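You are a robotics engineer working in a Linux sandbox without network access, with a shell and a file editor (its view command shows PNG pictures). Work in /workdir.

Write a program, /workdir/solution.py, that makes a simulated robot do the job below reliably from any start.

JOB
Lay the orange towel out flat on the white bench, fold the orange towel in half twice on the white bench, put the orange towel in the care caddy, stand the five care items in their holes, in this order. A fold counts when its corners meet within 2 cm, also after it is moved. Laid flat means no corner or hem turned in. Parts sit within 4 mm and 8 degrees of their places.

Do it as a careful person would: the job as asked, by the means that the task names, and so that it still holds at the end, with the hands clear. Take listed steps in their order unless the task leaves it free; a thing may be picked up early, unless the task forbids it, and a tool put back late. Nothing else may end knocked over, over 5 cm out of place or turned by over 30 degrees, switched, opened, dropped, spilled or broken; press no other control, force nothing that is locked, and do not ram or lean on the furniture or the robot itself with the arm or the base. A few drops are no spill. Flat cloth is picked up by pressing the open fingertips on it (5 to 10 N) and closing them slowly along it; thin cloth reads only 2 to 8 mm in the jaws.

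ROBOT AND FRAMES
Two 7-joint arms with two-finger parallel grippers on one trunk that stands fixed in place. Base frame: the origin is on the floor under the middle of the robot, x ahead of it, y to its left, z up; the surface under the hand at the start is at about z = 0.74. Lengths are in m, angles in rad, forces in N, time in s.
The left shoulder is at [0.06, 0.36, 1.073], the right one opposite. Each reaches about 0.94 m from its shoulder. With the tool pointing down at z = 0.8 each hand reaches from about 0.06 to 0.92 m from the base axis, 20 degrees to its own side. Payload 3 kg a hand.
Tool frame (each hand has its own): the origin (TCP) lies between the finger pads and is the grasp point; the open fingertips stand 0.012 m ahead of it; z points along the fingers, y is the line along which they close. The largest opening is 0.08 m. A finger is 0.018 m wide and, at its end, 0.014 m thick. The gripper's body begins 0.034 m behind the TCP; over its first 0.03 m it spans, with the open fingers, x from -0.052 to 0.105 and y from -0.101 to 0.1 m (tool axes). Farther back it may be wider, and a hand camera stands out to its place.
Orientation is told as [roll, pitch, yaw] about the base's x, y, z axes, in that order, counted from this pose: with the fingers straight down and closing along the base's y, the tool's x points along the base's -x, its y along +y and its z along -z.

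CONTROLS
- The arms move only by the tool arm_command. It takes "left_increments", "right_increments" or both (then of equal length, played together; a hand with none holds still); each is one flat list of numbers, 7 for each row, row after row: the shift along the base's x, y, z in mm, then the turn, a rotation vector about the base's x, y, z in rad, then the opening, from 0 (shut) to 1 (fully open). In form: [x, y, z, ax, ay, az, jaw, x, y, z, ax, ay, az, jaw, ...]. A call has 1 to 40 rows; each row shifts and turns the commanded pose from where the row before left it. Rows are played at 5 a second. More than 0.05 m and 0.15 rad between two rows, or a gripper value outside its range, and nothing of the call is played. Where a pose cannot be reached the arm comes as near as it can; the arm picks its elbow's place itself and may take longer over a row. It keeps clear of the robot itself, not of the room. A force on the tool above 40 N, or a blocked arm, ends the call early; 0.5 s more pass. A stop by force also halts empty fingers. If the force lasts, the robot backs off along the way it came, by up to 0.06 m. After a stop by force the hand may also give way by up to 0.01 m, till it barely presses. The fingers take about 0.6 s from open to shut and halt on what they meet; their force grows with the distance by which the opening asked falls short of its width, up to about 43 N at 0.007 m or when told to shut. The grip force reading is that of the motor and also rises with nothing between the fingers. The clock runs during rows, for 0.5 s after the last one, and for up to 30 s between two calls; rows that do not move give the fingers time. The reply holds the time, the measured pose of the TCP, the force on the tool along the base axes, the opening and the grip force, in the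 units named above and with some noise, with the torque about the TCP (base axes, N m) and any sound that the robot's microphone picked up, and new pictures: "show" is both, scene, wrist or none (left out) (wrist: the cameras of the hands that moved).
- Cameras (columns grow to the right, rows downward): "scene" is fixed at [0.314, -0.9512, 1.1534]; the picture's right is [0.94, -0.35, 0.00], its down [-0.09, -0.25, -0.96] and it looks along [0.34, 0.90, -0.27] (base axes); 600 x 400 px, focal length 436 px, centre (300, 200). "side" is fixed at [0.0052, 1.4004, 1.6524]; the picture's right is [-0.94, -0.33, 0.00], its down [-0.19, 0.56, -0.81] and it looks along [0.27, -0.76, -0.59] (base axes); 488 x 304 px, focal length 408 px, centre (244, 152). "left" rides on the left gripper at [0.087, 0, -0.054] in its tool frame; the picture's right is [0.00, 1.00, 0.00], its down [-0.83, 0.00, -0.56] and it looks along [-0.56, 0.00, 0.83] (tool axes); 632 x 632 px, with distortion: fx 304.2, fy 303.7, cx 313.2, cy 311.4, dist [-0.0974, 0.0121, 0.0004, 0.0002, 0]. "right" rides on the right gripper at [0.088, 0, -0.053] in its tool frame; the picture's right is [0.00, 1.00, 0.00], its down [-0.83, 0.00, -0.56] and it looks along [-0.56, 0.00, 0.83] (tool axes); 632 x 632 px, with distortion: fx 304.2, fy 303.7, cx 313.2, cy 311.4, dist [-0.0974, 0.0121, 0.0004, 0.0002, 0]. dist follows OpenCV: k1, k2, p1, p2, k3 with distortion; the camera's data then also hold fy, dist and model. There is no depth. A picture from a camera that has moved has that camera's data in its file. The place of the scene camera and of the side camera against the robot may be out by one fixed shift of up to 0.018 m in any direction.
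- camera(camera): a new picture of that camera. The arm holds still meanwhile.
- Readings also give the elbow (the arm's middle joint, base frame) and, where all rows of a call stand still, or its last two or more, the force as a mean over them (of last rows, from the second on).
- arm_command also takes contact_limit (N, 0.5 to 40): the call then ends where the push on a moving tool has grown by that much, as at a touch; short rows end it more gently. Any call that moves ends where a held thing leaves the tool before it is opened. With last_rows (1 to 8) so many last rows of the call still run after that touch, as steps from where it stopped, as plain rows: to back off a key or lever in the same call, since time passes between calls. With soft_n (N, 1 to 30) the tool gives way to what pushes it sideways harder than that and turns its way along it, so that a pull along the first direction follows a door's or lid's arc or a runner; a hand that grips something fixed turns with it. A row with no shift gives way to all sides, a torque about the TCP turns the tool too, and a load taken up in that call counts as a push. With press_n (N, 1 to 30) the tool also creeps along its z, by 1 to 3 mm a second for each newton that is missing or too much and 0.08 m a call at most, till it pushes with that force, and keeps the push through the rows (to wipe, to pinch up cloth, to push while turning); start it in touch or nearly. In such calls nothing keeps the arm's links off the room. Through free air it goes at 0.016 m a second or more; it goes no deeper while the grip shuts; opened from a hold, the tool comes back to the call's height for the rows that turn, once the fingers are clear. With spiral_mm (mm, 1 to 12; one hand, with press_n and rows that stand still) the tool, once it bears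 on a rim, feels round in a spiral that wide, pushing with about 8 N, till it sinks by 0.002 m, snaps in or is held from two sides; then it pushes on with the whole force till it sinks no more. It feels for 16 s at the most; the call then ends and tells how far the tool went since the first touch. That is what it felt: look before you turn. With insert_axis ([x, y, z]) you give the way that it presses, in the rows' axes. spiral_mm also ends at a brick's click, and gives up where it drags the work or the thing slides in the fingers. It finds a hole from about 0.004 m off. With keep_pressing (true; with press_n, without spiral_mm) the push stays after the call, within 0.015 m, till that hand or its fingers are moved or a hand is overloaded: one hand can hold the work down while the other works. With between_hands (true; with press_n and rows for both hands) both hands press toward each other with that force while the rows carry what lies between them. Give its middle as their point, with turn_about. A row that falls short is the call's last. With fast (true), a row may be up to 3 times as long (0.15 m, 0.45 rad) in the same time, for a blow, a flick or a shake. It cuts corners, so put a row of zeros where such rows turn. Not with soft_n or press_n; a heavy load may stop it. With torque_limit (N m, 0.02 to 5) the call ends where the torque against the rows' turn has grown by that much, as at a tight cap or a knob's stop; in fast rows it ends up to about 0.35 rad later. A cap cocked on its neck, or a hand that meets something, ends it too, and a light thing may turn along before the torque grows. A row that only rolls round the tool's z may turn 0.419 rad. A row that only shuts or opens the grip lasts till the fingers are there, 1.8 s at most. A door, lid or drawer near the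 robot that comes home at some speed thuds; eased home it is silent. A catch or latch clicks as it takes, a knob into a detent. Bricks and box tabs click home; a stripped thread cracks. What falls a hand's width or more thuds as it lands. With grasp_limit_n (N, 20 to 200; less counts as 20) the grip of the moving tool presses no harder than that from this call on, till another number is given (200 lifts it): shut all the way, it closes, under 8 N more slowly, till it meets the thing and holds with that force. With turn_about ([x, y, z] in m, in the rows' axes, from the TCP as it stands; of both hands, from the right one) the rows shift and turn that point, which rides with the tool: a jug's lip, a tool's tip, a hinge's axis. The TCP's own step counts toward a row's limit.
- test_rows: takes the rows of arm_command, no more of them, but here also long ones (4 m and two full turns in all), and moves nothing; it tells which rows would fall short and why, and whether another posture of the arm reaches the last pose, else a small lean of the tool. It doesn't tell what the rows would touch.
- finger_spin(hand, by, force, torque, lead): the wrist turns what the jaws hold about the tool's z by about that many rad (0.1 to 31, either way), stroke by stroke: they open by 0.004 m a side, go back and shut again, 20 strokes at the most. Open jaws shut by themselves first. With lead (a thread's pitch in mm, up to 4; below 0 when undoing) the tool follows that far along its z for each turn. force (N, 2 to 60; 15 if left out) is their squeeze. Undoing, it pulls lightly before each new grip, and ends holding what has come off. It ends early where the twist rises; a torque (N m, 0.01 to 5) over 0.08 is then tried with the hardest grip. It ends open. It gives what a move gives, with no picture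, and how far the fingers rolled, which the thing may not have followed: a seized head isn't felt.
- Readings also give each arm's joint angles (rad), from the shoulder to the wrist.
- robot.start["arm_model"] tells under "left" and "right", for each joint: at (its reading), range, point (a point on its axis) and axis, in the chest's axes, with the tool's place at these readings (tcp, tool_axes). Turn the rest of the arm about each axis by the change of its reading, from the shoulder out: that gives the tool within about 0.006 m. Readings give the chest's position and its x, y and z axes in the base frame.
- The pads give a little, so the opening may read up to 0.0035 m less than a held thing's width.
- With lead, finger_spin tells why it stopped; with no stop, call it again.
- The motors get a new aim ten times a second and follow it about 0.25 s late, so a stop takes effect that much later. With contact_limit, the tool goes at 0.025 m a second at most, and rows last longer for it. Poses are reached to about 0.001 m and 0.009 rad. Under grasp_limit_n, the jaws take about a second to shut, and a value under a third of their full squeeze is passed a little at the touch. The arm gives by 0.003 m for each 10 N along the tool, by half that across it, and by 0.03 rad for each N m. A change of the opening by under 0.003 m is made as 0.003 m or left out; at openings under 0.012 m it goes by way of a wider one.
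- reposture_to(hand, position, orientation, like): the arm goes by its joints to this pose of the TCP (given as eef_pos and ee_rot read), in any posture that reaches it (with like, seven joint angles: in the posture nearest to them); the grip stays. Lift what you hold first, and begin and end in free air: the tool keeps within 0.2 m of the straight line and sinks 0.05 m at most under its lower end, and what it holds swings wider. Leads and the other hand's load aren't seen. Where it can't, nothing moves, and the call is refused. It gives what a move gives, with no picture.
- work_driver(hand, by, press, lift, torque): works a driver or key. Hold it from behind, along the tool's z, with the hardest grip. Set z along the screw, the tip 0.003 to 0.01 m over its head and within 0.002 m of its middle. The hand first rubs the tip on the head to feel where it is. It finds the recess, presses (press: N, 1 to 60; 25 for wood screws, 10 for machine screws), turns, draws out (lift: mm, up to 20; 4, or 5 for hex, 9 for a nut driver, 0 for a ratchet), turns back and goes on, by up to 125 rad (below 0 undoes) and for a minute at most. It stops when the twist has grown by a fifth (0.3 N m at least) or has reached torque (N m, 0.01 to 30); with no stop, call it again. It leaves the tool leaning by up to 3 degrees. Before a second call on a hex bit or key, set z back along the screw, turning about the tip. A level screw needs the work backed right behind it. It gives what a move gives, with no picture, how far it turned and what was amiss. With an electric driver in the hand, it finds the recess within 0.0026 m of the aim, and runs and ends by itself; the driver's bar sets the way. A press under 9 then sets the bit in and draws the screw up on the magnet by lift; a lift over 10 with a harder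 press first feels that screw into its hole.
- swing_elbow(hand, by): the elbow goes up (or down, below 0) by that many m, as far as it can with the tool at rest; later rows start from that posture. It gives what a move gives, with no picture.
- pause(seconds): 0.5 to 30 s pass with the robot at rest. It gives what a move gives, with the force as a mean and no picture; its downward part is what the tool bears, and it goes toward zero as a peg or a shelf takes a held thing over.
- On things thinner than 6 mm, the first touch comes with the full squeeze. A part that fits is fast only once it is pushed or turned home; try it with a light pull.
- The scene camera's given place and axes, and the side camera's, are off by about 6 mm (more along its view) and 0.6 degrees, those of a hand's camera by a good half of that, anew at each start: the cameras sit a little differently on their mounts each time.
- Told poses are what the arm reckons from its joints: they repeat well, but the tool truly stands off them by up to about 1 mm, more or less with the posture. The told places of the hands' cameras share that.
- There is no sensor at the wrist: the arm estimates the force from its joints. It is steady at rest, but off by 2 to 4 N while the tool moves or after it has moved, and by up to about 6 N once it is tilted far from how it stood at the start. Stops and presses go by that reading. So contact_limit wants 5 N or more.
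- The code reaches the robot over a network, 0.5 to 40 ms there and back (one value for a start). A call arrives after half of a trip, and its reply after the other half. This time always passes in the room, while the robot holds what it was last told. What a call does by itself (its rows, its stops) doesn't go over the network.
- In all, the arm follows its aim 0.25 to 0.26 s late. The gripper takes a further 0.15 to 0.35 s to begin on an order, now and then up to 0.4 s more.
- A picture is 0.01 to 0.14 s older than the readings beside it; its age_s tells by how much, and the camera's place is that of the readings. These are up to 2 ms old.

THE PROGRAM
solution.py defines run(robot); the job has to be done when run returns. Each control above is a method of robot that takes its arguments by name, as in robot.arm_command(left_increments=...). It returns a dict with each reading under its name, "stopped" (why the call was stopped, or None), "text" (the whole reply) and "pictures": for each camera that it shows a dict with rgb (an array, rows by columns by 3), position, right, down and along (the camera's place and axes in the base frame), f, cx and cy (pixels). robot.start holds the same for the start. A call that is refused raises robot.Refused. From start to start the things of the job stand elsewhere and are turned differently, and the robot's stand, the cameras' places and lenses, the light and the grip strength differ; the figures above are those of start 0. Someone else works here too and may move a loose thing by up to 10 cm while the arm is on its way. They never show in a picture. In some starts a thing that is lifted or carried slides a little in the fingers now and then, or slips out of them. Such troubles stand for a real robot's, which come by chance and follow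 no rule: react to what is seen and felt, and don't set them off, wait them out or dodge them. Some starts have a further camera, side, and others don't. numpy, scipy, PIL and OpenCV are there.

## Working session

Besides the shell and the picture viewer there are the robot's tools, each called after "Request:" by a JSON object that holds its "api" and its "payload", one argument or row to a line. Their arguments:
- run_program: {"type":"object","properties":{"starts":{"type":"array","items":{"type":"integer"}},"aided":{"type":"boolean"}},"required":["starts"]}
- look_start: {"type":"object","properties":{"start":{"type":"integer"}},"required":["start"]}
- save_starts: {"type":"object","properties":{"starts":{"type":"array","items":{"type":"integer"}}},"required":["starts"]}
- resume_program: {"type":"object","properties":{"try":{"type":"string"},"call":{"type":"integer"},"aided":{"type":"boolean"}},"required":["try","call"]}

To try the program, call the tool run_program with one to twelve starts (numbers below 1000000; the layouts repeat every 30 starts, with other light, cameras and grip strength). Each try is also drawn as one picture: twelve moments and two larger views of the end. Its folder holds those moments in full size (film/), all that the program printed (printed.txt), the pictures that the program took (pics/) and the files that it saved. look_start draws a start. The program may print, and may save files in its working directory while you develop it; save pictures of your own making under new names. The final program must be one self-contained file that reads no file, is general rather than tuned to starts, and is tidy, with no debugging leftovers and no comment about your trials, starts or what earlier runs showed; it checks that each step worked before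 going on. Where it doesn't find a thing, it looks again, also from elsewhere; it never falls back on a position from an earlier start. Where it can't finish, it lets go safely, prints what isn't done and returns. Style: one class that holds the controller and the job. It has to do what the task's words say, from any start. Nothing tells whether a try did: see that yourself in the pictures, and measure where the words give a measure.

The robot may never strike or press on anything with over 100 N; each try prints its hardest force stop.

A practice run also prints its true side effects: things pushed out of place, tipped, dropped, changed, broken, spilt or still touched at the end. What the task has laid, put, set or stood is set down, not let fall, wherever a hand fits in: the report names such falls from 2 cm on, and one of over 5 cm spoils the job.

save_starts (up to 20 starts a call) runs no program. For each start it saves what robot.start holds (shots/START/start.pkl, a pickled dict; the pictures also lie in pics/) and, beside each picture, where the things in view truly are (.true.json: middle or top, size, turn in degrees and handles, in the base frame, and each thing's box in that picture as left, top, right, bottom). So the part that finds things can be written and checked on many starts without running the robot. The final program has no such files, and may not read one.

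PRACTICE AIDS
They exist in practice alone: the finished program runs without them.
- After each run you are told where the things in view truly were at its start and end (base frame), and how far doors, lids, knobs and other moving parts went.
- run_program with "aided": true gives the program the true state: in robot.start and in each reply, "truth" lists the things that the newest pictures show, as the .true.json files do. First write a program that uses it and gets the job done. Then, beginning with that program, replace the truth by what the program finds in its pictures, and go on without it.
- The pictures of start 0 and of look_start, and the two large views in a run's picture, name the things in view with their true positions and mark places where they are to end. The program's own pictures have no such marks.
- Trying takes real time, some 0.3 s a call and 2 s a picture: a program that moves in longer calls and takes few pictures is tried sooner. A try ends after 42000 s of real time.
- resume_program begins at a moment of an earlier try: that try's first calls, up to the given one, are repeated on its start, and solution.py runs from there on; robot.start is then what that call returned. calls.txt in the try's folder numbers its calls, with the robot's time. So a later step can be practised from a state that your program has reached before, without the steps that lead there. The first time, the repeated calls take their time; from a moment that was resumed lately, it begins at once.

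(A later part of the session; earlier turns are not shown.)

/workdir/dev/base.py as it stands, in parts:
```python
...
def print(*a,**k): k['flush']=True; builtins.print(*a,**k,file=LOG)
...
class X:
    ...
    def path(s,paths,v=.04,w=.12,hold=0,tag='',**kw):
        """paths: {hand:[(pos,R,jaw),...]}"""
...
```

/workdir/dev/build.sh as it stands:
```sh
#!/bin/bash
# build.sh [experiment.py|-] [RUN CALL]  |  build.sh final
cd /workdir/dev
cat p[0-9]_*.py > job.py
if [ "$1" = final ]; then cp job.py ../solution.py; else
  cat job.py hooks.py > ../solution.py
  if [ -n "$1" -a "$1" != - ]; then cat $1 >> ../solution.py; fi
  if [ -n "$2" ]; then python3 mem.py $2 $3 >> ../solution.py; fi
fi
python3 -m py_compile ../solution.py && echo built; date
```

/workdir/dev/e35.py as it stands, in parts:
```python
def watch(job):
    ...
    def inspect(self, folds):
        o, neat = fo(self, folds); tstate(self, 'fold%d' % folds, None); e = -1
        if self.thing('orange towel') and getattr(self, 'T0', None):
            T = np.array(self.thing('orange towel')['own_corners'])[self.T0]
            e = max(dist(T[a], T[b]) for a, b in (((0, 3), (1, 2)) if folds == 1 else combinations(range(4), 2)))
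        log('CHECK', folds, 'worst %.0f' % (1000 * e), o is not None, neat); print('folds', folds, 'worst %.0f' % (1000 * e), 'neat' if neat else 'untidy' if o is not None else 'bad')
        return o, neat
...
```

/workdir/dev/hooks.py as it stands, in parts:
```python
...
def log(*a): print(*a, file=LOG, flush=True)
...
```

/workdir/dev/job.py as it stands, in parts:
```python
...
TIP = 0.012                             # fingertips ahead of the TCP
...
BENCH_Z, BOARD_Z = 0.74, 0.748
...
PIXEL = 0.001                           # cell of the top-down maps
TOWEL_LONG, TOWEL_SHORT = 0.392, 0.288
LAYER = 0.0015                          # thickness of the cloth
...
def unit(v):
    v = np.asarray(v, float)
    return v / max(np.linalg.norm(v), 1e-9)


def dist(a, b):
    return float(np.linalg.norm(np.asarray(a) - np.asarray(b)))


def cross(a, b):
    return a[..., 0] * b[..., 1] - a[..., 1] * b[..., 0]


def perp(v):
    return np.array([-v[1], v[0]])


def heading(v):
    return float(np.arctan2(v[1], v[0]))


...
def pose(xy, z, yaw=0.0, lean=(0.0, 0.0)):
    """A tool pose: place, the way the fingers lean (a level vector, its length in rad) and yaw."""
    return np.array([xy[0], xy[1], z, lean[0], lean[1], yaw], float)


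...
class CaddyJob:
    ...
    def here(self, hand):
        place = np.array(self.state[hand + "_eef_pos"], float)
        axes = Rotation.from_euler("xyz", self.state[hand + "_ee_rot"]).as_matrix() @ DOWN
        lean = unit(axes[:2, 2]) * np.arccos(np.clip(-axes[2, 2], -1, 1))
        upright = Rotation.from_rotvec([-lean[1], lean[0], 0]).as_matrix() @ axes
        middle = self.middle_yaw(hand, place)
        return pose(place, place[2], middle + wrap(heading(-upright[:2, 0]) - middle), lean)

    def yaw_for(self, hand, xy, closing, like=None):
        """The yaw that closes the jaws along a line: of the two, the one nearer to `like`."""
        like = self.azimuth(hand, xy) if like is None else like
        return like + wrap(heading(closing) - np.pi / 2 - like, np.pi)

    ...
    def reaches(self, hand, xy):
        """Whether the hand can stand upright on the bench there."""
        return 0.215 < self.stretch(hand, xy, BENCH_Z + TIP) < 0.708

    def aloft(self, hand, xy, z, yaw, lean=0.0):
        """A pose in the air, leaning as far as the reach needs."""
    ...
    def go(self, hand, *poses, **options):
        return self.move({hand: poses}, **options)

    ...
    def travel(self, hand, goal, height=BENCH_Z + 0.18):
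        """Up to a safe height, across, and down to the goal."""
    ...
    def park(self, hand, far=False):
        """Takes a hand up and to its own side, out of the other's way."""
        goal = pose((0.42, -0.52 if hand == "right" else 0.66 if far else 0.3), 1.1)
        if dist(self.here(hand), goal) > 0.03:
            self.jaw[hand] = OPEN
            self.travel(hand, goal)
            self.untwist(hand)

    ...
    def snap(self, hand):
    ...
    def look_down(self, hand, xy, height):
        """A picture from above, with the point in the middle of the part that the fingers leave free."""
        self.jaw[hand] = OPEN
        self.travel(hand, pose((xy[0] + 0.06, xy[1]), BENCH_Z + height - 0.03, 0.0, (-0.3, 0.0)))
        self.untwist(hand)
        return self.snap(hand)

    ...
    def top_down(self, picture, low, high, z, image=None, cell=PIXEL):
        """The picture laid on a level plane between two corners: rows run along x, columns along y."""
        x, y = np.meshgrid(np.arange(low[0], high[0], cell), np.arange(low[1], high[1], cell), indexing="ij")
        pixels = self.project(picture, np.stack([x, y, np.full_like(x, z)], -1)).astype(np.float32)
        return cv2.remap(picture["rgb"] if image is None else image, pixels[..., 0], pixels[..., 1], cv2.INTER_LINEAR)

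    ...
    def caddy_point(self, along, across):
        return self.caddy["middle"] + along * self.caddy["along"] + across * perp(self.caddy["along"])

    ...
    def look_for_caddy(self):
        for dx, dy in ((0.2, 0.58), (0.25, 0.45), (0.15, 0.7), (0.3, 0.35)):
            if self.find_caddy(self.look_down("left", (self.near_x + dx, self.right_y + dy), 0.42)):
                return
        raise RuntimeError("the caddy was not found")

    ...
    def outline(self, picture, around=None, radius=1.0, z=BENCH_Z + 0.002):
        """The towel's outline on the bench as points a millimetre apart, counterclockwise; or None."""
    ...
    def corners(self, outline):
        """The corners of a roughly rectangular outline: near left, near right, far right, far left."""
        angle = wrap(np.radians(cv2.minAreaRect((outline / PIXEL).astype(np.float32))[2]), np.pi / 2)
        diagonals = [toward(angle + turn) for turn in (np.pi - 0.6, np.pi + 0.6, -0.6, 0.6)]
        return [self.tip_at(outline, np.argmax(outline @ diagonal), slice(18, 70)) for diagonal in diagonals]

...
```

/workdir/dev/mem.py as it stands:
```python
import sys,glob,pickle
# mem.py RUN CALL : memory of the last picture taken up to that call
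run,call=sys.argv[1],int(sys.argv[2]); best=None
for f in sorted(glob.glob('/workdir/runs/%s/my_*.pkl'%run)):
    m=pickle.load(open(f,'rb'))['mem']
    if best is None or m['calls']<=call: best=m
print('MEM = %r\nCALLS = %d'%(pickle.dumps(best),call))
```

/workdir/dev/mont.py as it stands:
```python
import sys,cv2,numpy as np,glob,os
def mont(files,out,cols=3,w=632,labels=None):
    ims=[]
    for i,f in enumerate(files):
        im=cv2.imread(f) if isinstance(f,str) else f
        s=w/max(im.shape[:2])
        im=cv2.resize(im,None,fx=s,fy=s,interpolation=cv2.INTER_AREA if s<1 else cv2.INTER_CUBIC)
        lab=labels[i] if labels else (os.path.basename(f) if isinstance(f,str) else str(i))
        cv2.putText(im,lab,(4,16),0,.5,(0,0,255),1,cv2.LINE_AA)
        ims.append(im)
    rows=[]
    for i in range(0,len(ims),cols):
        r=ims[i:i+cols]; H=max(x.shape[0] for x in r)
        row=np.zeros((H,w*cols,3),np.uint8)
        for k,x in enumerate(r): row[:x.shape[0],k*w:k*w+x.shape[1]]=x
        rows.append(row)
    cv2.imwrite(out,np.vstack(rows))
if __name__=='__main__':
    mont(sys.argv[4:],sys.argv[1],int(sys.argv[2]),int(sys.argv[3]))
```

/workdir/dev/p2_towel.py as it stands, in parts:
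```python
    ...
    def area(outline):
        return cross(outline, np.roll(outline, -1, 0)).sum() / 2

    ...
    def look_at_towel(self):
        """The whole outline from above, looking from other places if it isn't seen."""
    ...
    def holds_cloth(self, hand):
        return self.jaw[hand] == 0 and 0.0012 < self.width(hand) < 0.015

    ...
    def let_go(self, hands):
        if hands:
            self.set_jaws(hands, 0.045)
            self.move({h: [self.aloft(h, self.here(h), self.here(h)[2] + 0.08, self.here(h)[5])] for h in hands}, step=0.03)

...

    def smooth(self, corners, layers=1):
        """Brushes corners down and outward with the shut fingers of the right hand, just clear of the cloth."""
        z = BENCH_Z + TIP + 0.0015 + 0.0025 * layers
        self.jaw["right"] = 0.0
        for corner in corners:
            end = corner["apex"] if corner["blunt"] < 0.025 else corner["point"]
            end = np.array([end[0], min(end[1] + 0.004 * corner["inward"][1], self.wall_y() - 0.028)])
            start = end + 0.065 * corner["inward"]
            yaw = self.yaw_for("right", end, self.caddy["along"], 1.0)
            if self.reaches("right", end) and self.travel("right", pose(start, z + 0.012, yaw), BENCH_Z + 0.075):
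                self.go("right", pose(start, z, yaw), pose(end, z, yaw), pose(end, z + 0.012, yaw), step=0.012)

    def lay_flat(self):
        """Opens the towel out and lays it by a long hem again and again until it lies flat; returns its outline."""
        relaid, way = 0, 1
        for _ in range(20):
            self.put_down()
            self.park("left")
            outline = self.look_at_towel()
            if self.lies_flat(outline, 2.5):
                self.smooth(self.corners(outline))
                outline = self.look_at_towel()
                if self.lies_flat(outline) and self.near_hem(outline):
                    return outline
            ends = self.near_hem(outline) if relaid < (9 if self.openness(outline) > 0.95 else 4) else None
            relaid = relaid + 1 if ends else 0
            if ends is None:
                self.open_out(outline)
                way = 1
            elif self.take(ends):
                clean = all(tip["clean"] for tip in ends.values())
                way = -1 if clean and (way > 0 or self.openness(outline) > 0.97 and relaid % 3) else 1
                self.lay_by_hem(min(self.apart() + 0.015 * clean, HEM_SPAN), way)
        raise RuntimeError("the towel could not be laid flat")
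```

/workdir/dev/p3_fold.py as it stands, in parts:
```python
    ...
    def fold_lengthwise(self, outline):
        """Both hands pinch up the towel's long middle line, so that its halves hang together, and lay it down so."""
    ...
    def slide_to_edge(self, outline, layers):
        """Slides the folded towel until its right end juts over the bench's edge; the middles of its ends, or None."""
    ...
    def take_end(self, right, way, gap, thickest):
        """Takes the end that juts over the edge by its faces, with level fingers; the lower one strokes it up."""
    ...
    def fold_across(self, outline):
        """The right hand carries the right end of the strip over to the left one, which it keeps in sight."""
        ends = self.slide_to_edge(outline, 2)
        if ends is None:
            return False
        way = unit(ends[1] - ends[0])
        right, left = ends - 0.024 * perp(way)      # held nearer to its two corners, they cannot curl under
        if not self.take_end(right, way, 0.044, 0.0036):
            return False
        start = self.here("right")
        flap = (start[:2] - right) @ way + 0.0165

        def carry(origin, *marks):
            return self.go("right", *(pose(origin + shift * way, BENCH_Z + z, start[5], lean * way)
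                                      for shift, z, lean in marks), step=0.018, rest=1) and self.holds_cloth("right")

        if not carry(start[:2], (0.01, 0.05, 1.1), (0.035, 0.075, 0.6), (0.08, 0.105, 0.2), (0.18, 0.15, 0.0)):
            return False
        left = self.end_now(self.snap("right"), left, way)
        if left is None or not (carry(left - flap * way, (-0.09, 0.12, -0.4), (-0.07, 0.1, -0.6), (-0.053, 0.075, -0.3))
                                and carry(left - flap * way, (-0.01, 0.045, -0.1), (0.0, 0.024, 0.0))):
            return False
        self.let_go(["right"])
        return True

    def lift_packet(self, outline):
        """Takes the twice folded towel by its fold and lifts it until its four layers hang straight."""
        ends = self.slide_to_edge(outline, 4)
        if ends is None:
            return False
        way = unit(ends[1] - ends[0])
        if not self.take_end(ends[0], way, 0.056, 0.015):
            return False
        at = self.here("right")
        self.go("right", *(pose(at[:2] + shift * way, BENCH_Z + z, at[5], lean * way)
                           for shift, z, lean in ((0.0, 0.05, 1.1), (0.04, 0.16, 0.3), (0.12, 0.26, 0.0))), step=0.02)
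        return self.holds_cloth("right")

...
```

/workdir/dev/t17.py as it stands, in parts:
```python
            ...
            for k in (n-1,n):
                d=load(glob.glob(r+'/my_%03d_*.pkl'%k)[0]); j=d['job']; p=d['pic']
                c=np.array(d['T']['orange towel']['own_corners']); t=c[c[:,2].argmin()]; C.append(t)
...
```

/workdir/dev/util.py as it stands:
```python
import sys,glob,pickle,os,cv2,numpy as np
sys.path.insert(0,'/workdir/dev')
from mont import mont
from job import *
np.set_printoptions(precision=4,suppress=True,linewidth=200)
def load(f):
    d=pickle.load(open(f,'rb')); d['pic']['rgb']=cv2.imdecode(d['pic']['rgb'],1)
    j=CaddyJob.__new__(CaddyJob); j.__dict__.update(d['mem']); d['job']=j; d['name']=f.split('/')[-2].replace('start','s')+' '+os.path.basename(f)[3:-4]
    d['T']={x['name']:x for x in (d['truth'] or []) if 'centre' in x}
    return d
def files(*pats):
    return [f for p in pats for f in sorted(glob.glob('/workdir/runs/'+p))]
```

Request:
{"api": "resume_program", "payload": {
  "try": "064_start490",
  "call": 170,
  "aided": true
}}

```text
start 490: the program ran to its end; ended at 408 s after 29 calls; force stops 0; side effects: none; picture: runs/067_start490/film.png
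truly, at the start (base frame, m): orange towel middle [0.576, -0.363, 0.762], its own corners [[0.627, -0.463, 0.745], [0.567, -0.425, 0.741], [0.592, -0.228, 0.755], [0.555, -0.412, 0.761]], 23% lying open; white bench top [0.69, -0.021, 0.74], turned 90.0 degrees; care caddy top [0.465, -0.046, 0.744], turned 90.0 degrees; green solution bottle middle [0.542, 0.149, 0.794], turned -90.0 degrees; mini whitener bottle middle [0.335, 0.105, 0.788], turned 180.0 degrees; round dauber brush middle [0.602, 0.149, 0.79], turned -90.0 degrees; suede eraser middle [0.478, 0.149, 0.779], turned -90.0 degrees; cedar block middle [0.416, 0.149, 0.775], turned -90.0 degrees; stock board middle [0.48, 0.149, 0.744], turned -90.0 degrees; care caddy middle [0.495, -0.046, 0.758], turned -90.0 degrees; folded grey shorts middle [0.486, 0.379, 0.764], turned -89.0 degrees; folded black shorts middle [0.478, 0.376, 0.748], turned -91.0 degrees
truly, at the end (base frame, m): orange towel middle [0.486, -0.324, 0.744], its own corners [[0.53, -0.218, 0.747], [0.548, -0.232, 0.753], [0.556, -0.225, 0.742], [0.551, -0.229, 0.741]], 26% lying open; white bench top [0.69, -0.021, 0.74], turned 90.0 degrees; care caddy top [0.465, -0.046, 0.744], turned 90.0 degrees; green solution bottle middle [0.542, 0.149, 0.794], turned -90.0 degrees; mini whitener bottle middle [0.335, 0.105, 0.788], turned 180.0 degrees; round dauber brush middle [0.602, 0.149, 0.79], turned -90.0 degrees; suede eraser middle [0.478, 0.149, 0.779], turned -90.0 degrees; cedar block middle [0.416, 0.149, 0.775], turned -90.0 degrees; folded grey shorts middle [0.486, 0.379, 0.764], turned -89.0 degrees; folded black shorts middle [0.478, 0.376, 0.748], turned -91.0 degrees; care caddy middle [0.495, -0.046, 0.758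], turned -90.0 degrees; stock board middle [0.48, 0.149, 0.744], turned -90.0 degrees
folds 2 worst 19 untidy
folds 2 worst 18 untidy
folds 2 worst 27 neat
```

```bash
cd /workdir/dev; grep "STATE\|TIP" ../runs/067*/log.txt | cut -c1-200 | sed 's/out .*z \[/z [/'; python3 t25.py 4 067
```

```text
STATE fold2 L [-6 -4 -1]=7 R [-5  5 -1]=7 in [-8  2 14]=16 z [ 0 14 15  1] w 80.0 80.0 | [ 0.556 -0.235  0.548 -0.233  0.553 -0.238  0.562 -0.231]
TIP [ 0.519 -0.304] [ 0.415 -0.234]
STATE fold2 L [-6 -4 -1]=7 R [-9  7 -5]=12 in [-11   5   7]=14 z [ 0  7 12  1] w 80.0 80.0 | [ 0.554 -0.231  0.543 -0.226  0.552 -0.233  0.56  -0.227]
TIP [ 0.458 -0.259] [ 0.41  -0.233]
STATE fold2 L [-5 -4 -1]=6 R [-18  14  -6]=24 in [-21  11   6]=24 z [ 0  6 12  1] w 80.0 80.0 | [ 0.551 -0.229  0.53  -0.218  0.548 -0.232  0.556 -0.225]
3
```

View /workdir/v/a.png

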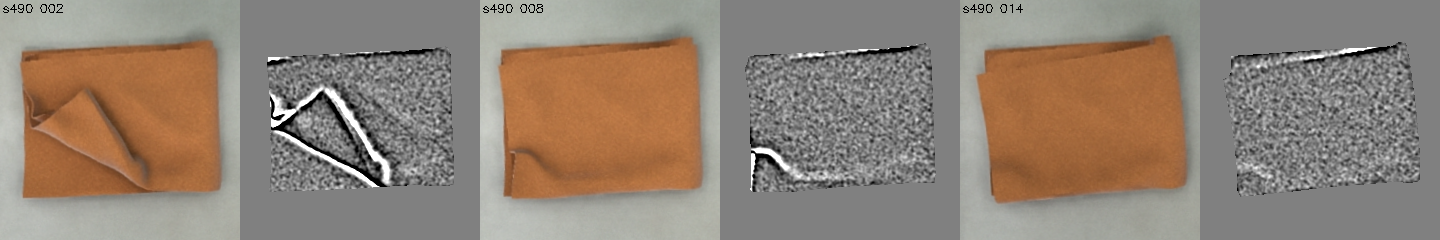

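```bash
cd /workdir/dev; cat > t36.py <<'E'
import sys,re
from util import *
# first inspection after each fold_across
tiles=[]
for pat in sys.argv[1:]:
  for lg in files(pat+'*/log.txt'):
    armed=0
    for l in open(lg):
        if l.startswith('< fold_across True'): armed=2
        elif armed and l.startswith('   PIC') and 'inspect' in l:
            armed-=1
            if not armed:
                d=load(glob.glob(os.path.dirname(lg)+'/my_%03d_*.pkl'%int(l.split()[1]))[0]); j=d['job']; c=d['poses']['right'][:2]-[0.06,0]; half=np.array([0.095,0.12])
                v=np.ascontiguousarray(j.top_down(d['pic'],c-half,c+half,0.746)[::-1,::-1][:190,:240]); cv2.putText(v,d['name'][4:12],(2,12),0,0.4,(0,0,0)); tiles.append(v)
print(len(tiles)); tiles=tiles[:42]; n=6; tiles+=[tiles[0]*0]*(-len(tiles)%n)
cv2.imwrite('/workdir/v/a.png',np.vstack([np.hstack(tiles[i:i+n]) for i in range(0,len(tiles),n)])[:,:,::-1])
E
python3 t36.py 064
```

```text
35
```

View /workdir/v/a.png

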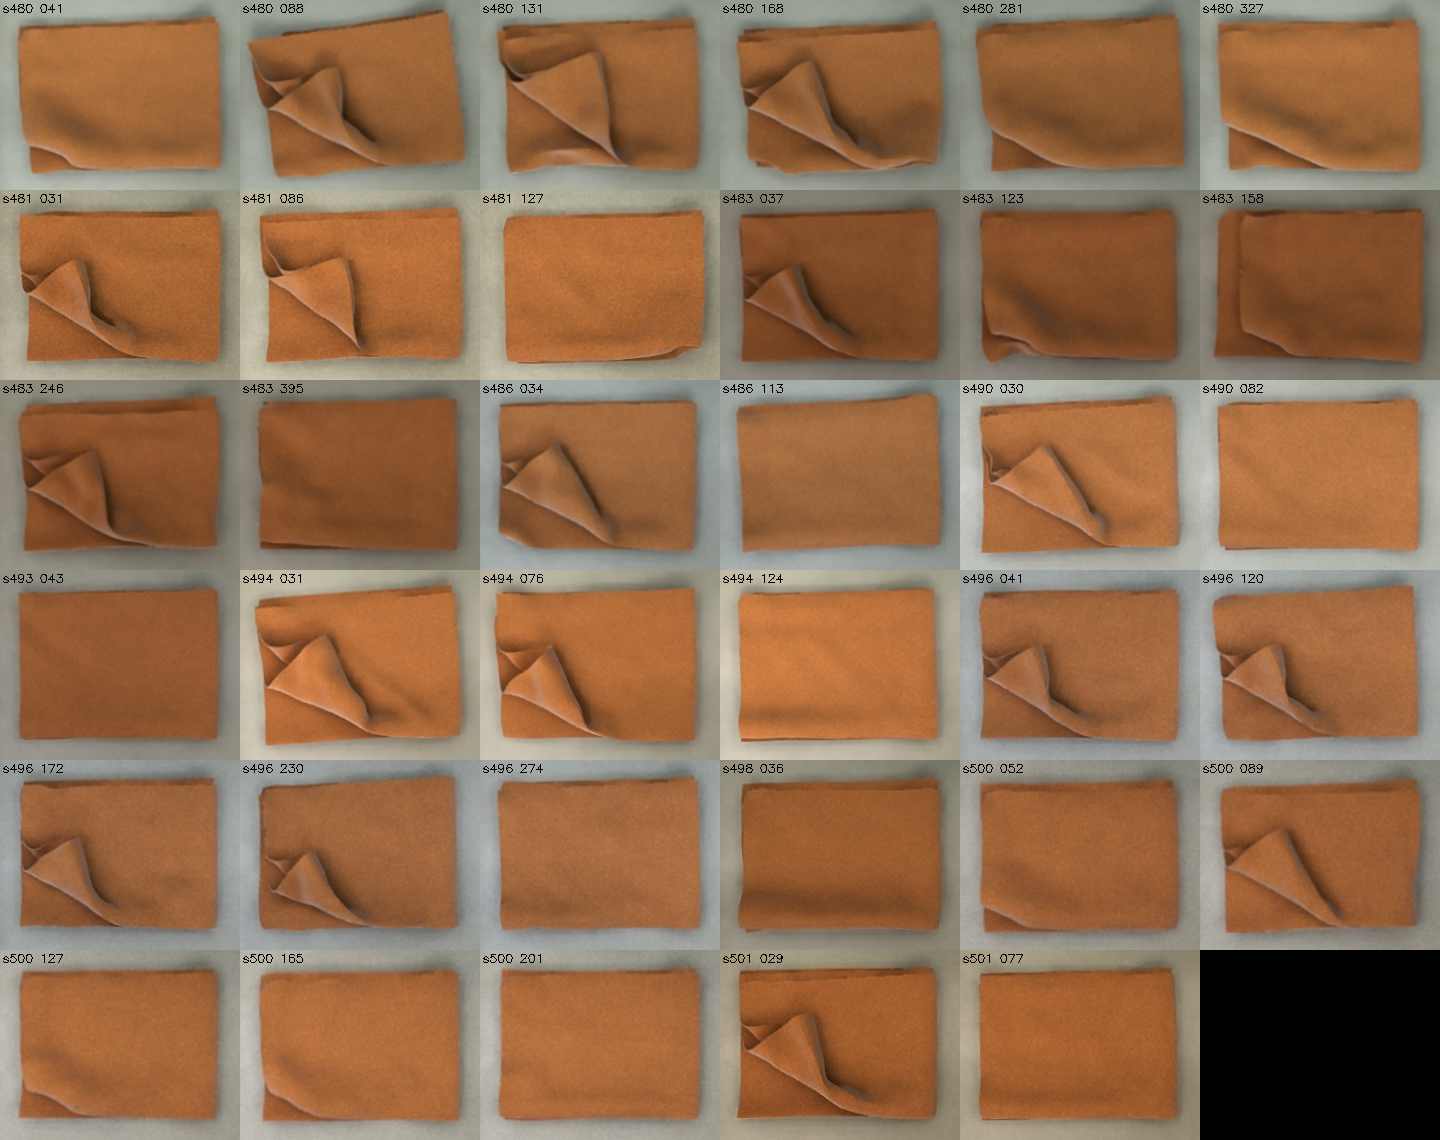

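```bash
cd /workdir/runs/067*; python3 -c "
import cv2,glob,numpy as np
t=[cv2.resize(cv2.imread(f)[230:370,200:440],None,fx=2,fy=2,interpolation=cv2.INTER_CUBIC) for f in sorted(glob.glob('my_*scene*.png'))]
print(len(t)); cv2.imwrite('/workdir/v/a.png',np.vstack([np.hstack(t[:3]),np.hstack(t[3:6])]))"; grep "^      #" log.txt | cut -c1-90 | sed -n 3,14p
```

```text
6
      #176 t=382.3 r[ 0.536 -0.315  0.791 -0.001  0.003  2.56 ] F[0.6, -0.2, 1.2] w0.0000 
      #177 t=383.5 r[ 0.535 -0.315  0.762 -0.003  0.004  2.548] F[0.3, -1.2, 0.4] w0.0000 
      #179 t=385.4 r[ 0.467 -0.27   0.765  0.003 -0.008  2.557] F[-0.1, 0.0, 0.8] w0.0000 
      #181 t=387.6 r[ 0.423 -0.24   0.792 -0.002  0.004  2.545] F[0.6, -0.5, 0.3] w0.0000 
      #183 t=393.0 r[ 0.562 -0.398  1.191 -0.298 -0.001  0.002] F[-1.0, 1.5, 1.8] w0.0800 
      #184 t=395.2 r[ 0.562 -0.398  1.191 -0.298 -0.001  0.007] F[-1.5, 1.6, 1.6] w0.0800 
      #186 t=396.9 r[ 0.549 -0.326  1.01  -0.297 -0.001 -0.003] F[-1.0, 1.4, 1.6] w0.0800 
      #189 t=399.1 r[ 0.476 -0.269  0.79  -0.002  0.001 -0.496] F[-1.2, 1.7, 1.1] w0.0000 
      #190 t=400.2 r[ 0.475 -0.269  0.76  -0.003  0.001 -0.496] F[0.1, 0.8, 0.9] w0.0000 g
      #192 t=401.6 r[ 0.435 -0.246  0.764 -0.001  0.002 -0.496] F[0.7, -1.5, 0.5] w0.0000 
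      #194 t=403.2 r[ 0.418 -0.238  0.79   0.005 -0.001 -0.496] F[0.7, 1.4, 0.5] w0.0000 g
      #196 t=406.1 r[ 0.562 -0.4    1.19  -0.298 -0.002 -0.003] F[-0.8, -0.6, 0.9] w0.0800
```

View /workdir/v/a.png

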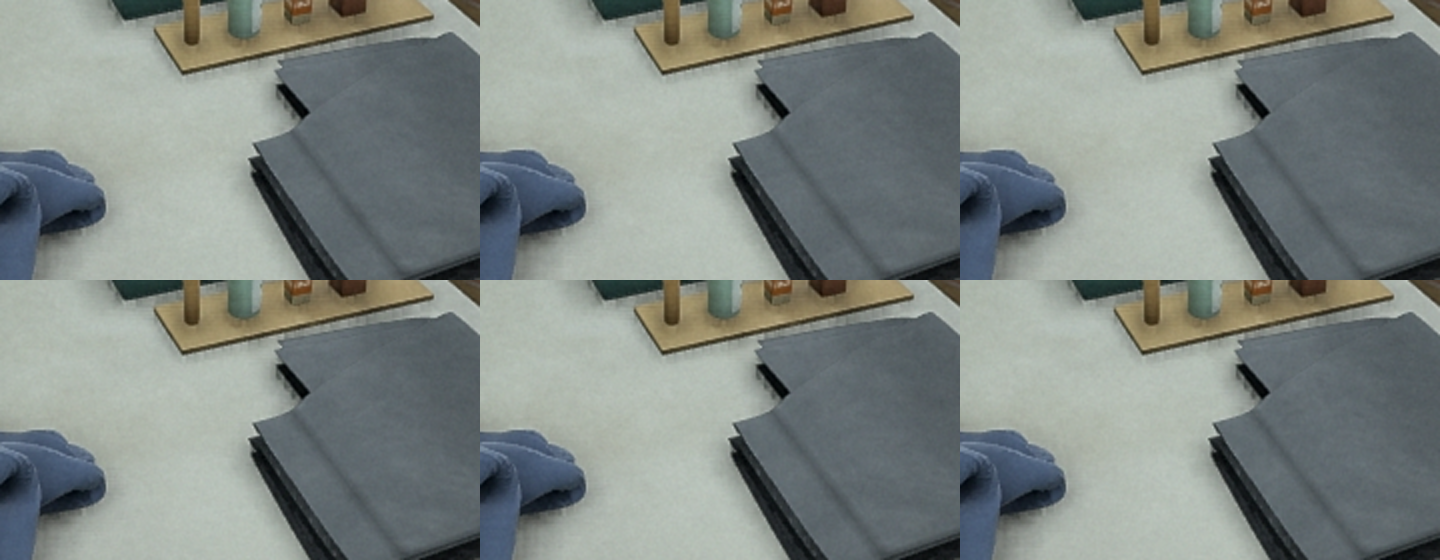

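```bash
cd /workdir/dev; cp watch.txt e35.py; cat >> e35.py <<'E'
def marks(self, picture, outline, z, margin):
    low, high = outline.min(0) - 0.01, outline.max(0) + 0.01
    shade = np.log(self.top_down(picture, low, high, z)[..., 0].astype(np.float32) + 4)
    lines = np.abs(cv2.GaussianBlur(shade, (0, 0), 2.5) - cv2.GaussianBlur(shade, (0, 0), 1.2))
    cloth = cv2.fillPoly(np.zeros(shade.shape, np.uint8), [np.rint((outline - low)[:, ::-1] / PIXEL).astype(np.int32)], 1)
    inside = PIXEL * cv2.distanceTransform(cloth, cv2.DIST_L2, 3) > margin
    return low + PIXEL * np.argwhere(inside & (lines > max(0.035, 8 * np.median(lines[inside]))))
def experiment(job):
    watch(job)
    for h in (0.0115, 0.0115):
        o, neat = job.inspect(2)
        if neat: break
        m = marks(job, job.snap('right'), o, BENCH_Z + 0.012, 0.013)
        corner = job.corners(o)[0]['apex']; inward = job.corners(o)[0]['inward']
        tip = m[np.argmax((m - corner) @ unit(inward + [0.3, 0]))]; log('TIP', tip, corner)
        way = unit(corner - tip); z = BENCH_Z + TIP + h
        job.jaw['right'] = 0.0
        yaw = job.yaw_for('right', tip, perp(way), 1.0)
        job.travel('right', pose(tip - 0.02 * way, z + 0.03, yaw), BENCH_Z + 0.1)
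        job.go('right', pose(tip - 0.02 * way, z, yaw), pose((tip + corner) / 2, z + 0.003, yaw), pose(corner + 0.01 * way, z + 0.003, yaw), pose(corner + 0.01 * way, z + 0.03, yaw), step=0.012)
    else: job.inspect(2)
E
./build.sh e35.py 064_start490 170
```

```text
built
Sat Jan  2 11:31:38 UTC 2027
```

Request:
{"api": "resume_program", "payload": {
  "try": "064_start490",
  "call": 170,
  "aided": true
}}

```text
start 490: the program ran to its end; ended at 406 s after 19 calls; force stops 0; side effects: none; picture: runs/068_start490/film.png
truly, at the start (base frame, m): orange towel middle [0.576, -0.363, 0.762], its own corners [[0.627, -0.463, 0.745], [0.567, -0.425, 0.741], [0.592, -0.228, 0.755], [0.555, -0.412, 0.761]], 23% lying open; white bench top [0.69, -0.021, 0.74], turned 90.0 degrees; care caddy top [0.465, -0.046, 0.744], turned 90.0 degrees; green solution bottle middle [0.542, 0.149, 0.794], turned -90.0 degrees; mini whitener bottle middle [0.335, 0.105, 0.788], turned 180.0 degrees; round dauber brush middle [0.602, 0.149, 0.79], turned -90.0 degrees; suede eraser middle [0.478, 0.149, 0.779], turned -90.0 degrees; cedar block middle [0.416, 0.149, 0.775], turned -90.0 degrees; stock board middle [0.48, 0.149, 0.744], turned -90.0 degrees; care caddy middle [0.495, -0.046, 0.758], turned -90.0 degrees; folded grey shorts middle [0.486, 0.379, 0.764], turned -89.0 degrees; folded black shorts middle [0.478, 0.376, 0.748], turned -91.0 degrees
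truly, at the end (base frame, m): orange towel middle [0.491, -0.328, 0.744], its own corners [[0.548, -0.23, 0.75], [0.554, -0.235, 0.753], [0.562, -0.229, 0.742], [0.556, -0.232, 0.741]], 27% lying open; white bench top [0.69, -0.021, 0.74], turned 90.0 degrees; care caddy top [0.465, -0.046, 0.744], turned 90.0 degrees; green solution bottle middle [0.542, 0.149, 0.794], turned -90.0 degrees; mini whitener bottle middle [0.335, 0.105, 0.788], turned 180.0 degrees; round dauber brush middle [0.602, 0.149, 0.79], turned -90.0 degrees; suede eraser middle [0.478, 0.149, 0.779], turned -90.0 degrees; cedar block middle [0.416, 0.149, 0.775], turned -90.0 degrees; folded grey shorts middle [0.486, 0.379, 0.764], turned -89.0 degrees; folded black shorts middle [0.478, 0.376, 0.748], turned -91.0 degrees; care caddy middle [0.495, -0.046, 0.758], turned -90.0 degrees; stock board middle [0.48, 0.149, 0.744], turned -90.0 degrees
folds 2 worst 19 untidy
folds 2 worst 16 untidy
folds 2 worst 16 neat
```

```bash
cd /workdir/dev; grep "STATE\|TIP" ../runs/068*/log.txt | cut -c1-200 | sed 's/out .*z \[/z [/'; python3 t25.py 4 068
```

```text
STATE fold2 L [-6 -4 -1]=7 R [-5  5 -1]=7 in [-8  2 14]=16 z [ 0 14 15  1] w 80.0 80.0 | [ 0.556 -0.235  0.548 -0.233  0.553 -0.238  0.562 -0.231]
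TIP [ 0.519 -0.304] [ 0.415 -0.234]
STATE fold2 L [-6 -3 -1]=7 R [-6  5 -3]=8 in [-8  2  9]=12 z [ 0  9 12  1] w 80.0 80.0 | [ 0.556 -0.232  0.548 -0.23   0.554 -0.235  0.562 -0.229]
TIP [ 0.459 -0.262] [ 0.412 -0.234]
STATE fold2 L [-6 -3 -1]=7 R [-6  5 -3]=8 in [-8  2  9]=12 z [ 0  9 12  1] w 80.0 80.0 | [ 0.556 -0.232  0.548 -0.23   0.554 -0.235  0.562 -0.229]
3
```

View /workdir/v/a.png

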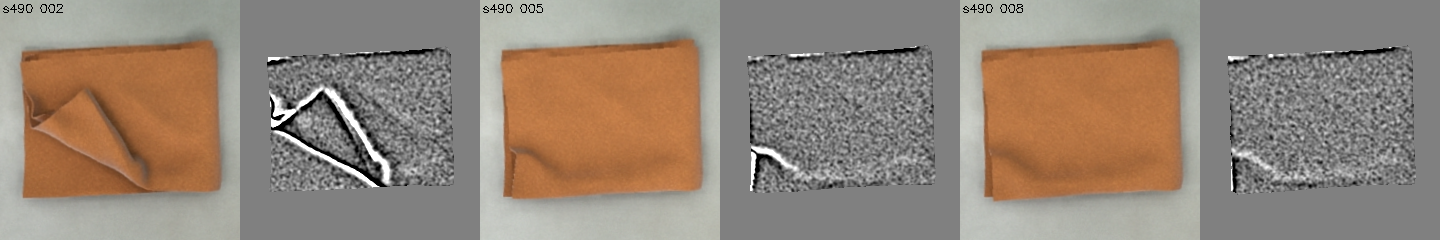

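```bash
cd /workdir/runs; for r in 062 064; do for d in ${r}_*; do echo -n "$(echo $d | cut -c1-3,10-): "; grep -m1 "STATE fold1" $d/log.txt | sed 's/in .*z \[/z [/; s/ w .*//' | cut -c13- | tr '\n' ' '; grep -m1 "CHECK 1" $d/log.txt | cut -c8-; echo; done; done | grep -v '^$'; diff <(sed -n '/def fold_lengthwise/,/return True/p' ../dev/old_p3_v2.txt) <(sed -n '/def fold_lengthwise/,/return True/p' ../dev/p3_fold.py)
```

```text
062450: 
062451: 
062452: 
062453: 
062454: 
062455: 
062456: 
062458: 
062463: 
062468: 
062470: 
062472: 
064480: L [ -2   0 -10]=10 R [-4  3 -3]=6 z [ 0  7 10 10]  worst 10 True True
064481: L [-3 -3 -4]=6 R [ -1  -7 -18]=19 z [ 0  1 19  4]  worst 19 True True
064482: 
064483: L [-4 -1 -4]=6 R [ -3  -5 -11]=12 z [ 0  2 13  4]  worst 12 True True
064486: L [-4 -1 -1]=4 R [-3 -3  0]=4 z [0 0 0 1]  worst 4 True True
064490: L [-6 -4  0]=7 R [-6 -8  0]=10 z [0 0 0 0]  worst 10 True True
064493: L [-3 -2 -9]=10 R [  3  -7 -12]=14 z [ 0  0 12  9]  worst 14 True True
064494: L [-2 -6 -3]=7 R [  1  -7 -17]=18 z [ 0  0 17  3]  worst 18 True True
064496: L [-3 -2 -2]=4 R [ -5  -9 -13]=17 z [ 0  0 13  2]  worst 17 True True
064498: L [-13   2   0]=13 R [-6  8 -2]=10 z [0 5 7 0]  worst 13 True True
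064500: L [ 28 -17   0]=33 R [ -2 -20 -10]=22 z [ 0  0 10  0]  worst 33 True False
064501: L [-10  -1  -7]=12 R [-9 -3  2]=10 z [0 2 0 7]  worst 12 True True
15c15
<         if not self.spread(self.apart(), TOWEL_SHORT / 2 - FLAP, end, -1, shaken=False):
---
>         if not self.spread(self.apart(), TOWEL_SHORT / 2 - 0.006, end, -1):
```

```bash
cd /workdir/runs; for d in 062_*; do echo -n "$(echo $d | cut -c1-3,10-): "; grep "STATE" $d/log.txt | sed -n 2p | sed 's/in .*z \[/z [/; s/ w .*//' | cut -c7-; done; echo; for d in 064_*; do echo -n "$(echo $d | cut -c1-3,10-): "; grep "CHECK 1" $d/log.txt | cut -c15- | sed 's/True True/ok/; s/True False/U/; s/False False/B/' | tr '\n' ','; echo; done; cd ../dev; sed -n '/def spread/,/def lay_by_hem/p' old_p2_v5.txt | head -30; python3 t25.py 2 064_start48[0136] 064_start49[04]
```

```text
062450: fold2 L [  1   6 -12]=13 R [-6  1 -4]=7 z [ 0  9 13 12]
062451: fold2 L [-23 -26   0]=35 R [ -6 -10 -13]=17 z [ 0  2 15  0]
062452: fold2 L [-3 -3 -1]=4 R [-8 -5  4]=10 z [0 4 0 1]
062453: fold2 L [-6 -1 -4]=7 R [  0  -3 -17]=17 z [ 0  3 20  4]
062454: fold2 L [-34   2   0]=34 R [-33   0  -1]=33 z [0 0 1 0]
062455: fold2 L [-4 -3 -1]=5 R [-7 -2  1]=7 z [0 1 0 1]
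062456: fold2 L [-9 -2 -1]=9 R [-7 -7  2]=10 z [0 2 0 1]
062458: fold2 L [-8  6  1]=10 R [-6  1 -3]=7 z [2 0 3 1]
062463: fold2 L [-6 -3 -2]=7 R [-11  -3  -9]=15 z [0 0 9 2]
062468: fold2 L [-9  2 -8]=12 R [  3  -4 -16]=17 z [ 0  6 22  8]
062470: fold2 L [-9 -1  1]=9 R [-10   3  -6]=12 z [ 6  5 11  5]
062472: fold2 L [-9  5 -8]=13 R [-12   9   0]=15 z [ 4  9  9 12]

064480: 10 ok,28 ok,11 ok,15 ok,18 ok,14 ok,
064481: 19 ok,7 ok,9 ok,
064482: 
064483: 12 ok,11 ok,6 ok,30 ok,22 U,35 ok,
064486: 4 ok,18 ok,
064490: 10 ok,12 ok,
064493: 14 ok,
064494: 18 ok,21 ok,16 ok,
064496: 17 ok,16 ok,24 ok,8 U,21 ok,9 ok,
064498: 13 ok,
064500: 33 U,11 ok,14 ok,8 ok,10 ok,9 ok,
064501: 12 ok,17 ok,
    def spread(self, span, hang, end, way, height=0.03):
        """Both hands lift the towel `span` apart so that it hangs by `hang`, shake it out and draw it along x.

        The left hand stops at `end`, at that height.
        """
        y = {"left": end[1], "right": end[1] - span}
        start = max(end[0] - way * (hang - height + 0.09), 0.29)
        while self.stretch("left", (start, y["left"]), BENCH_Z + hang + 0.05, 0.7) > 0.69:
            start -= 0.005

        def carry(*points, **options):
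            return self.move({h: [self.aloft(h, (x, y[h]), BENCH_Z + z, self.facing(h, (end[0], y[h]), (0, -SIDE[h])))
                                  for x, z in points] for h in HANDS}, **options)

        if self.here("left")[2] < BENCH_Z + 0.15:
            self.move({h: [self.aloft(h, self.here(h), BENCH_Z + 0.15, self.here(h)[5])] for h in HANDS})
        if not (carry((0.47, hang + 0.14)) and self.shake(HANDS)):
            return False
        carry((start, hang + 0.05), step=0.03, rest=6)
        return carry((start, hang + 0.015), (start + 0.06 * way, hang - 0.012), (end[0] - 0.02 * way, height + 0.005),
                     (end[0], height), step=0.02) and all(self.holds_cloth(h) for h in HANDS)

    def lay_by_hem(self, span, way):
22
```

```bash
cd /workdir/dev; cp p3_fold.py old_p3_v3.txt; sed -n '/def fold_across/,/let_go/p' old_p3_v1.txt | tail -16; python3 - <<'E'
s=open('p3_fold.py').read()
a=s.index('    def lift_packet')
new='''    def seams(self, picture, outline, z, margin):
        """The points where the towel's top shows a hem or a fold, farther than `margin` inside its outline."""
        low, high = outline.min(0) - 0.01, outline.max(0) + 0.01
        shade = np.log(self.top_down(picture, low, high, z)[..., 0].astype(np.float32) + 4)
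        lines = np.abs(cv2.GaussianBlur(shade, (0, 0), 2.5) - cv2.GaussianBlur(shade, (0, 0), 1.2))
        cloth = cv2.fillPoly(np.zeros(shade.shape, np.uint8), [np.rint((outline - low)[:, ::-1] / PIXEL).astype(np.int32)], 1)
        inside = PIXEL * cv2.distanceTransform(cloth, cv2.DIST_L2, 3) > margin
        found = inside & (lines > max(0.035, 8 * np.median(lines[inside])))
        labels, stats = cv2.connectedComponentsWithStats(found.astype(np.uint8))[1:3]
        return low + PIXEL * np.argwhere(found & (stats[labels, 4] >= 8))

    def inspect(self, folds):
        """The outline of the folded towel if it has the size that it should, else None; and the seams on its top."""
        z = BENCH_Z + LAYER * 2 * folds
        self.park("left")
        picture = self.look_down("right", self.look_at_towel().mean(0), 0.3)
        outline = self.outline(picture, z=z)
        if outline is None:
            return None, ()
        sides = PIXEL * np.sort(cv2.minAreaRect((outline / PIXEL).astype(np.float32))[1])
        if np.abs(sides - [TOWEL_SHORT / 2, TOWEL_LONG / folds]).max() > 0.018 or self.area(outline) < 0.9 * sides.prod():
            return None, ()
        return outline, self.seams(picture, outline, z, 0.026 / folds)

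    def turn_back_ears(self):
        """Brushes flat what has flopped over at the packet's open end; its outline if its four corners then meet."""
        for stroke in range(4):
            outline, seams = self.inspect(2)
            if outline is None or len(seams) == 0:
                return outline
            creased, *_, loose = self.corners(outline)
            depths = (seams - creased["apex"]) @ unit(creased["inward"] + [0.3, 0])
            if stroke > 1 and depths.max() < 0.07:      # the crease may stay a little arched
                return outline
            corner = min((creased, loose), key=lambda one: dist(one["apex"], seams.mean(0)))
            tip = seams[np.argmax(depths if corner is creased else (seams - loose["apex"]) @ loose["inward"])]
            way = unit(corner["apex"] - tip)
            self.brush(tip - 0.02 * way, corner["apex"] + 0.01 * way, 0.0115, 0.0145)
        return None

    def stow(self, outline):
        """Takes the packet by its fold, lets it hang straight, trails it over the rack and lays it in the compartment."""
        self.look_for_caddy()
        self.park("left", far=True)
        ends = self.slide_to_edge(outline, 4)
        if ends is None:
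            return False
        way = unit(ends[1] - ends[0])
        if not self.take_end(ends[0], way, 0.056, 0.015):
            return False
        at, yaw = self.here("right"), heading(perp(self.caddy["along"]))
        lift = [pose(at[:2] + shift * way, BENCH_Z + z, at[5], lean * way)
                for shift, z, lean in ((0.0, 0.05, 1.1), (0.04, 0.16, 0.3), (0.12, 0.26, 0.0))]
        lay = [self.aloft("right", self.caddy_point(along, 0), BENCH_Z + z, yaw) for along, z in (
            (0.2, 0.26), (0.2, 0.207), (0.1, 0.182), (0.02, 0.123), (-0.052, 0.072), (-0.08, 0.055), (-0.08, 0.034))]
        for poses, step in ((lift, 0.02), (lay[:2], 0.025), (lay[2:], 0.015)):
            self.go("right", *poses, step=step, rest=3)
            if not self.holds_cloth("right"):
                return False
        self.let_go(["right"])
        return True

    def in_compartment(self, outline):
        offsets = outline - self.caddy_point(-0.03, 0)
        return max(np.abs(offsets @ self.caddy["along"]).max() - 0.01, np.abs(cross(self.caddy["along"], offsets)).max()) < 0.116

    def fold_and_stow(self):
        """Takes the towel from flat to stowed; False where a step doesn't pass its check."""
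        if not self.fold_lengthwise(self.lay_flat()):
            return False
        outline, seams = self.inspect(1)
        if outline is None or len(seams):
            return False
        self.smooth(self.corners(outline)[2:], 2)
        outline = self.turn_back_ears() if self.fold_across(outline) else None
        if outline is None:
            return False
        self.smooth(self.corners(outline)[3:], 4)
        if not self.stow(outline):
            return False
        outline, seams = self.inspect(2)
        return outline is not None and len(seams) == 0 and self.in_compartment(outline)

'''
s=s[:a]+new
s=s.replace('''        if left is None or not (carry(left - flap * way, (-0.09, 0.12, -0.4), (-0.07, 0.1, -0.6), (-0.053, 0.075, -0.3))
                                and carry(left - flap * way, (-0.01, 0.045, -0.1), (0.0, 0.024, 0.0))):
''','''        if left is None or not (carry(left - flap * way, (-0.09, 0.12, LEAN), (-0.053, 0.075, LEAN))
                                and carry(left - flap * way, (-0.01, 0.045, -0.1), (0.0, 0.024, 0.0))):
''')
open('p3_fold.py','w').write(s)
s=open('p2_towel.py').read()
a=s.index('    def smooth'); b=s.index('    def lay_flat')
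s=s[:a]+'''    def brush(self, start, end, *heights):
        """A stroke with the shut fingers of the right hand, their tips so high over the bench at its start and later."""
        first, later = np.add(heights, BENCH_Z + TIP)
        yaw = self.yaw_for("right", end, perp(end - start), 1.0)
        self.jaw["right"] = 0.0
        if self.reaches("right", end) and self.travel("right", pose(start, first + 0.025, yaw), BENCH_Z + 0.075):
            self.go("right", pose(start, first, yaw), pose((start + end) / 2, later, yaw), pose(end, later, yaw),
                    pose(end, later + 0.012, yaw), step=0.012)

'''+s[a:]
open('p2_towel.py','w').write(s)
E
grep -n "wall_y() - 0.028" p2_towel.py
```

```text
        ends = self.take_end(outline, 4)
        if ends is None:
            return False
        at, way, along = self.here("right"), unit(ends[1] - ends[0]), self.caddy["along"]
        self.go("right", *(pose(at[:2] + shift * way, BENCH_Z + z, at[5], lean * way)
                           for shift, z, lean in ((0.0, 0.06, 0.7), (0.04, 0.16, 0.2), (0.12, 0.26, 0.0))), step=0.02)
        for marks, step in ((((0.19, 0.26), (0.19, 0.205)), 0.025),
                            (((0.08, 0.18), (0.0, 0.12), (-0.075, 0.07), (-0.1, 0.06), (-0.095, 0.03)), 0.015)):
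            if not self.holds_cloth("right"):
                return False
            self.go("right", *(self.aloft("right", self.caddy_point(s, 0), BENCH_Z + z, heading(perp(along)))
                               for s, z in marks), step=step, rest=3)
        self.set_jaws(["right"], 0.024)
        self.go("right", *(self.here("right") + np.r_[-0.02 * along, z, 0, 0, 0] for z in (0.0, 0.1)), step=0.012)
        return True

450:            end = np.array([end[0], min(end[1] + 0.004 * corner["inward"][1], self.wall_y() - 0.028)])
```

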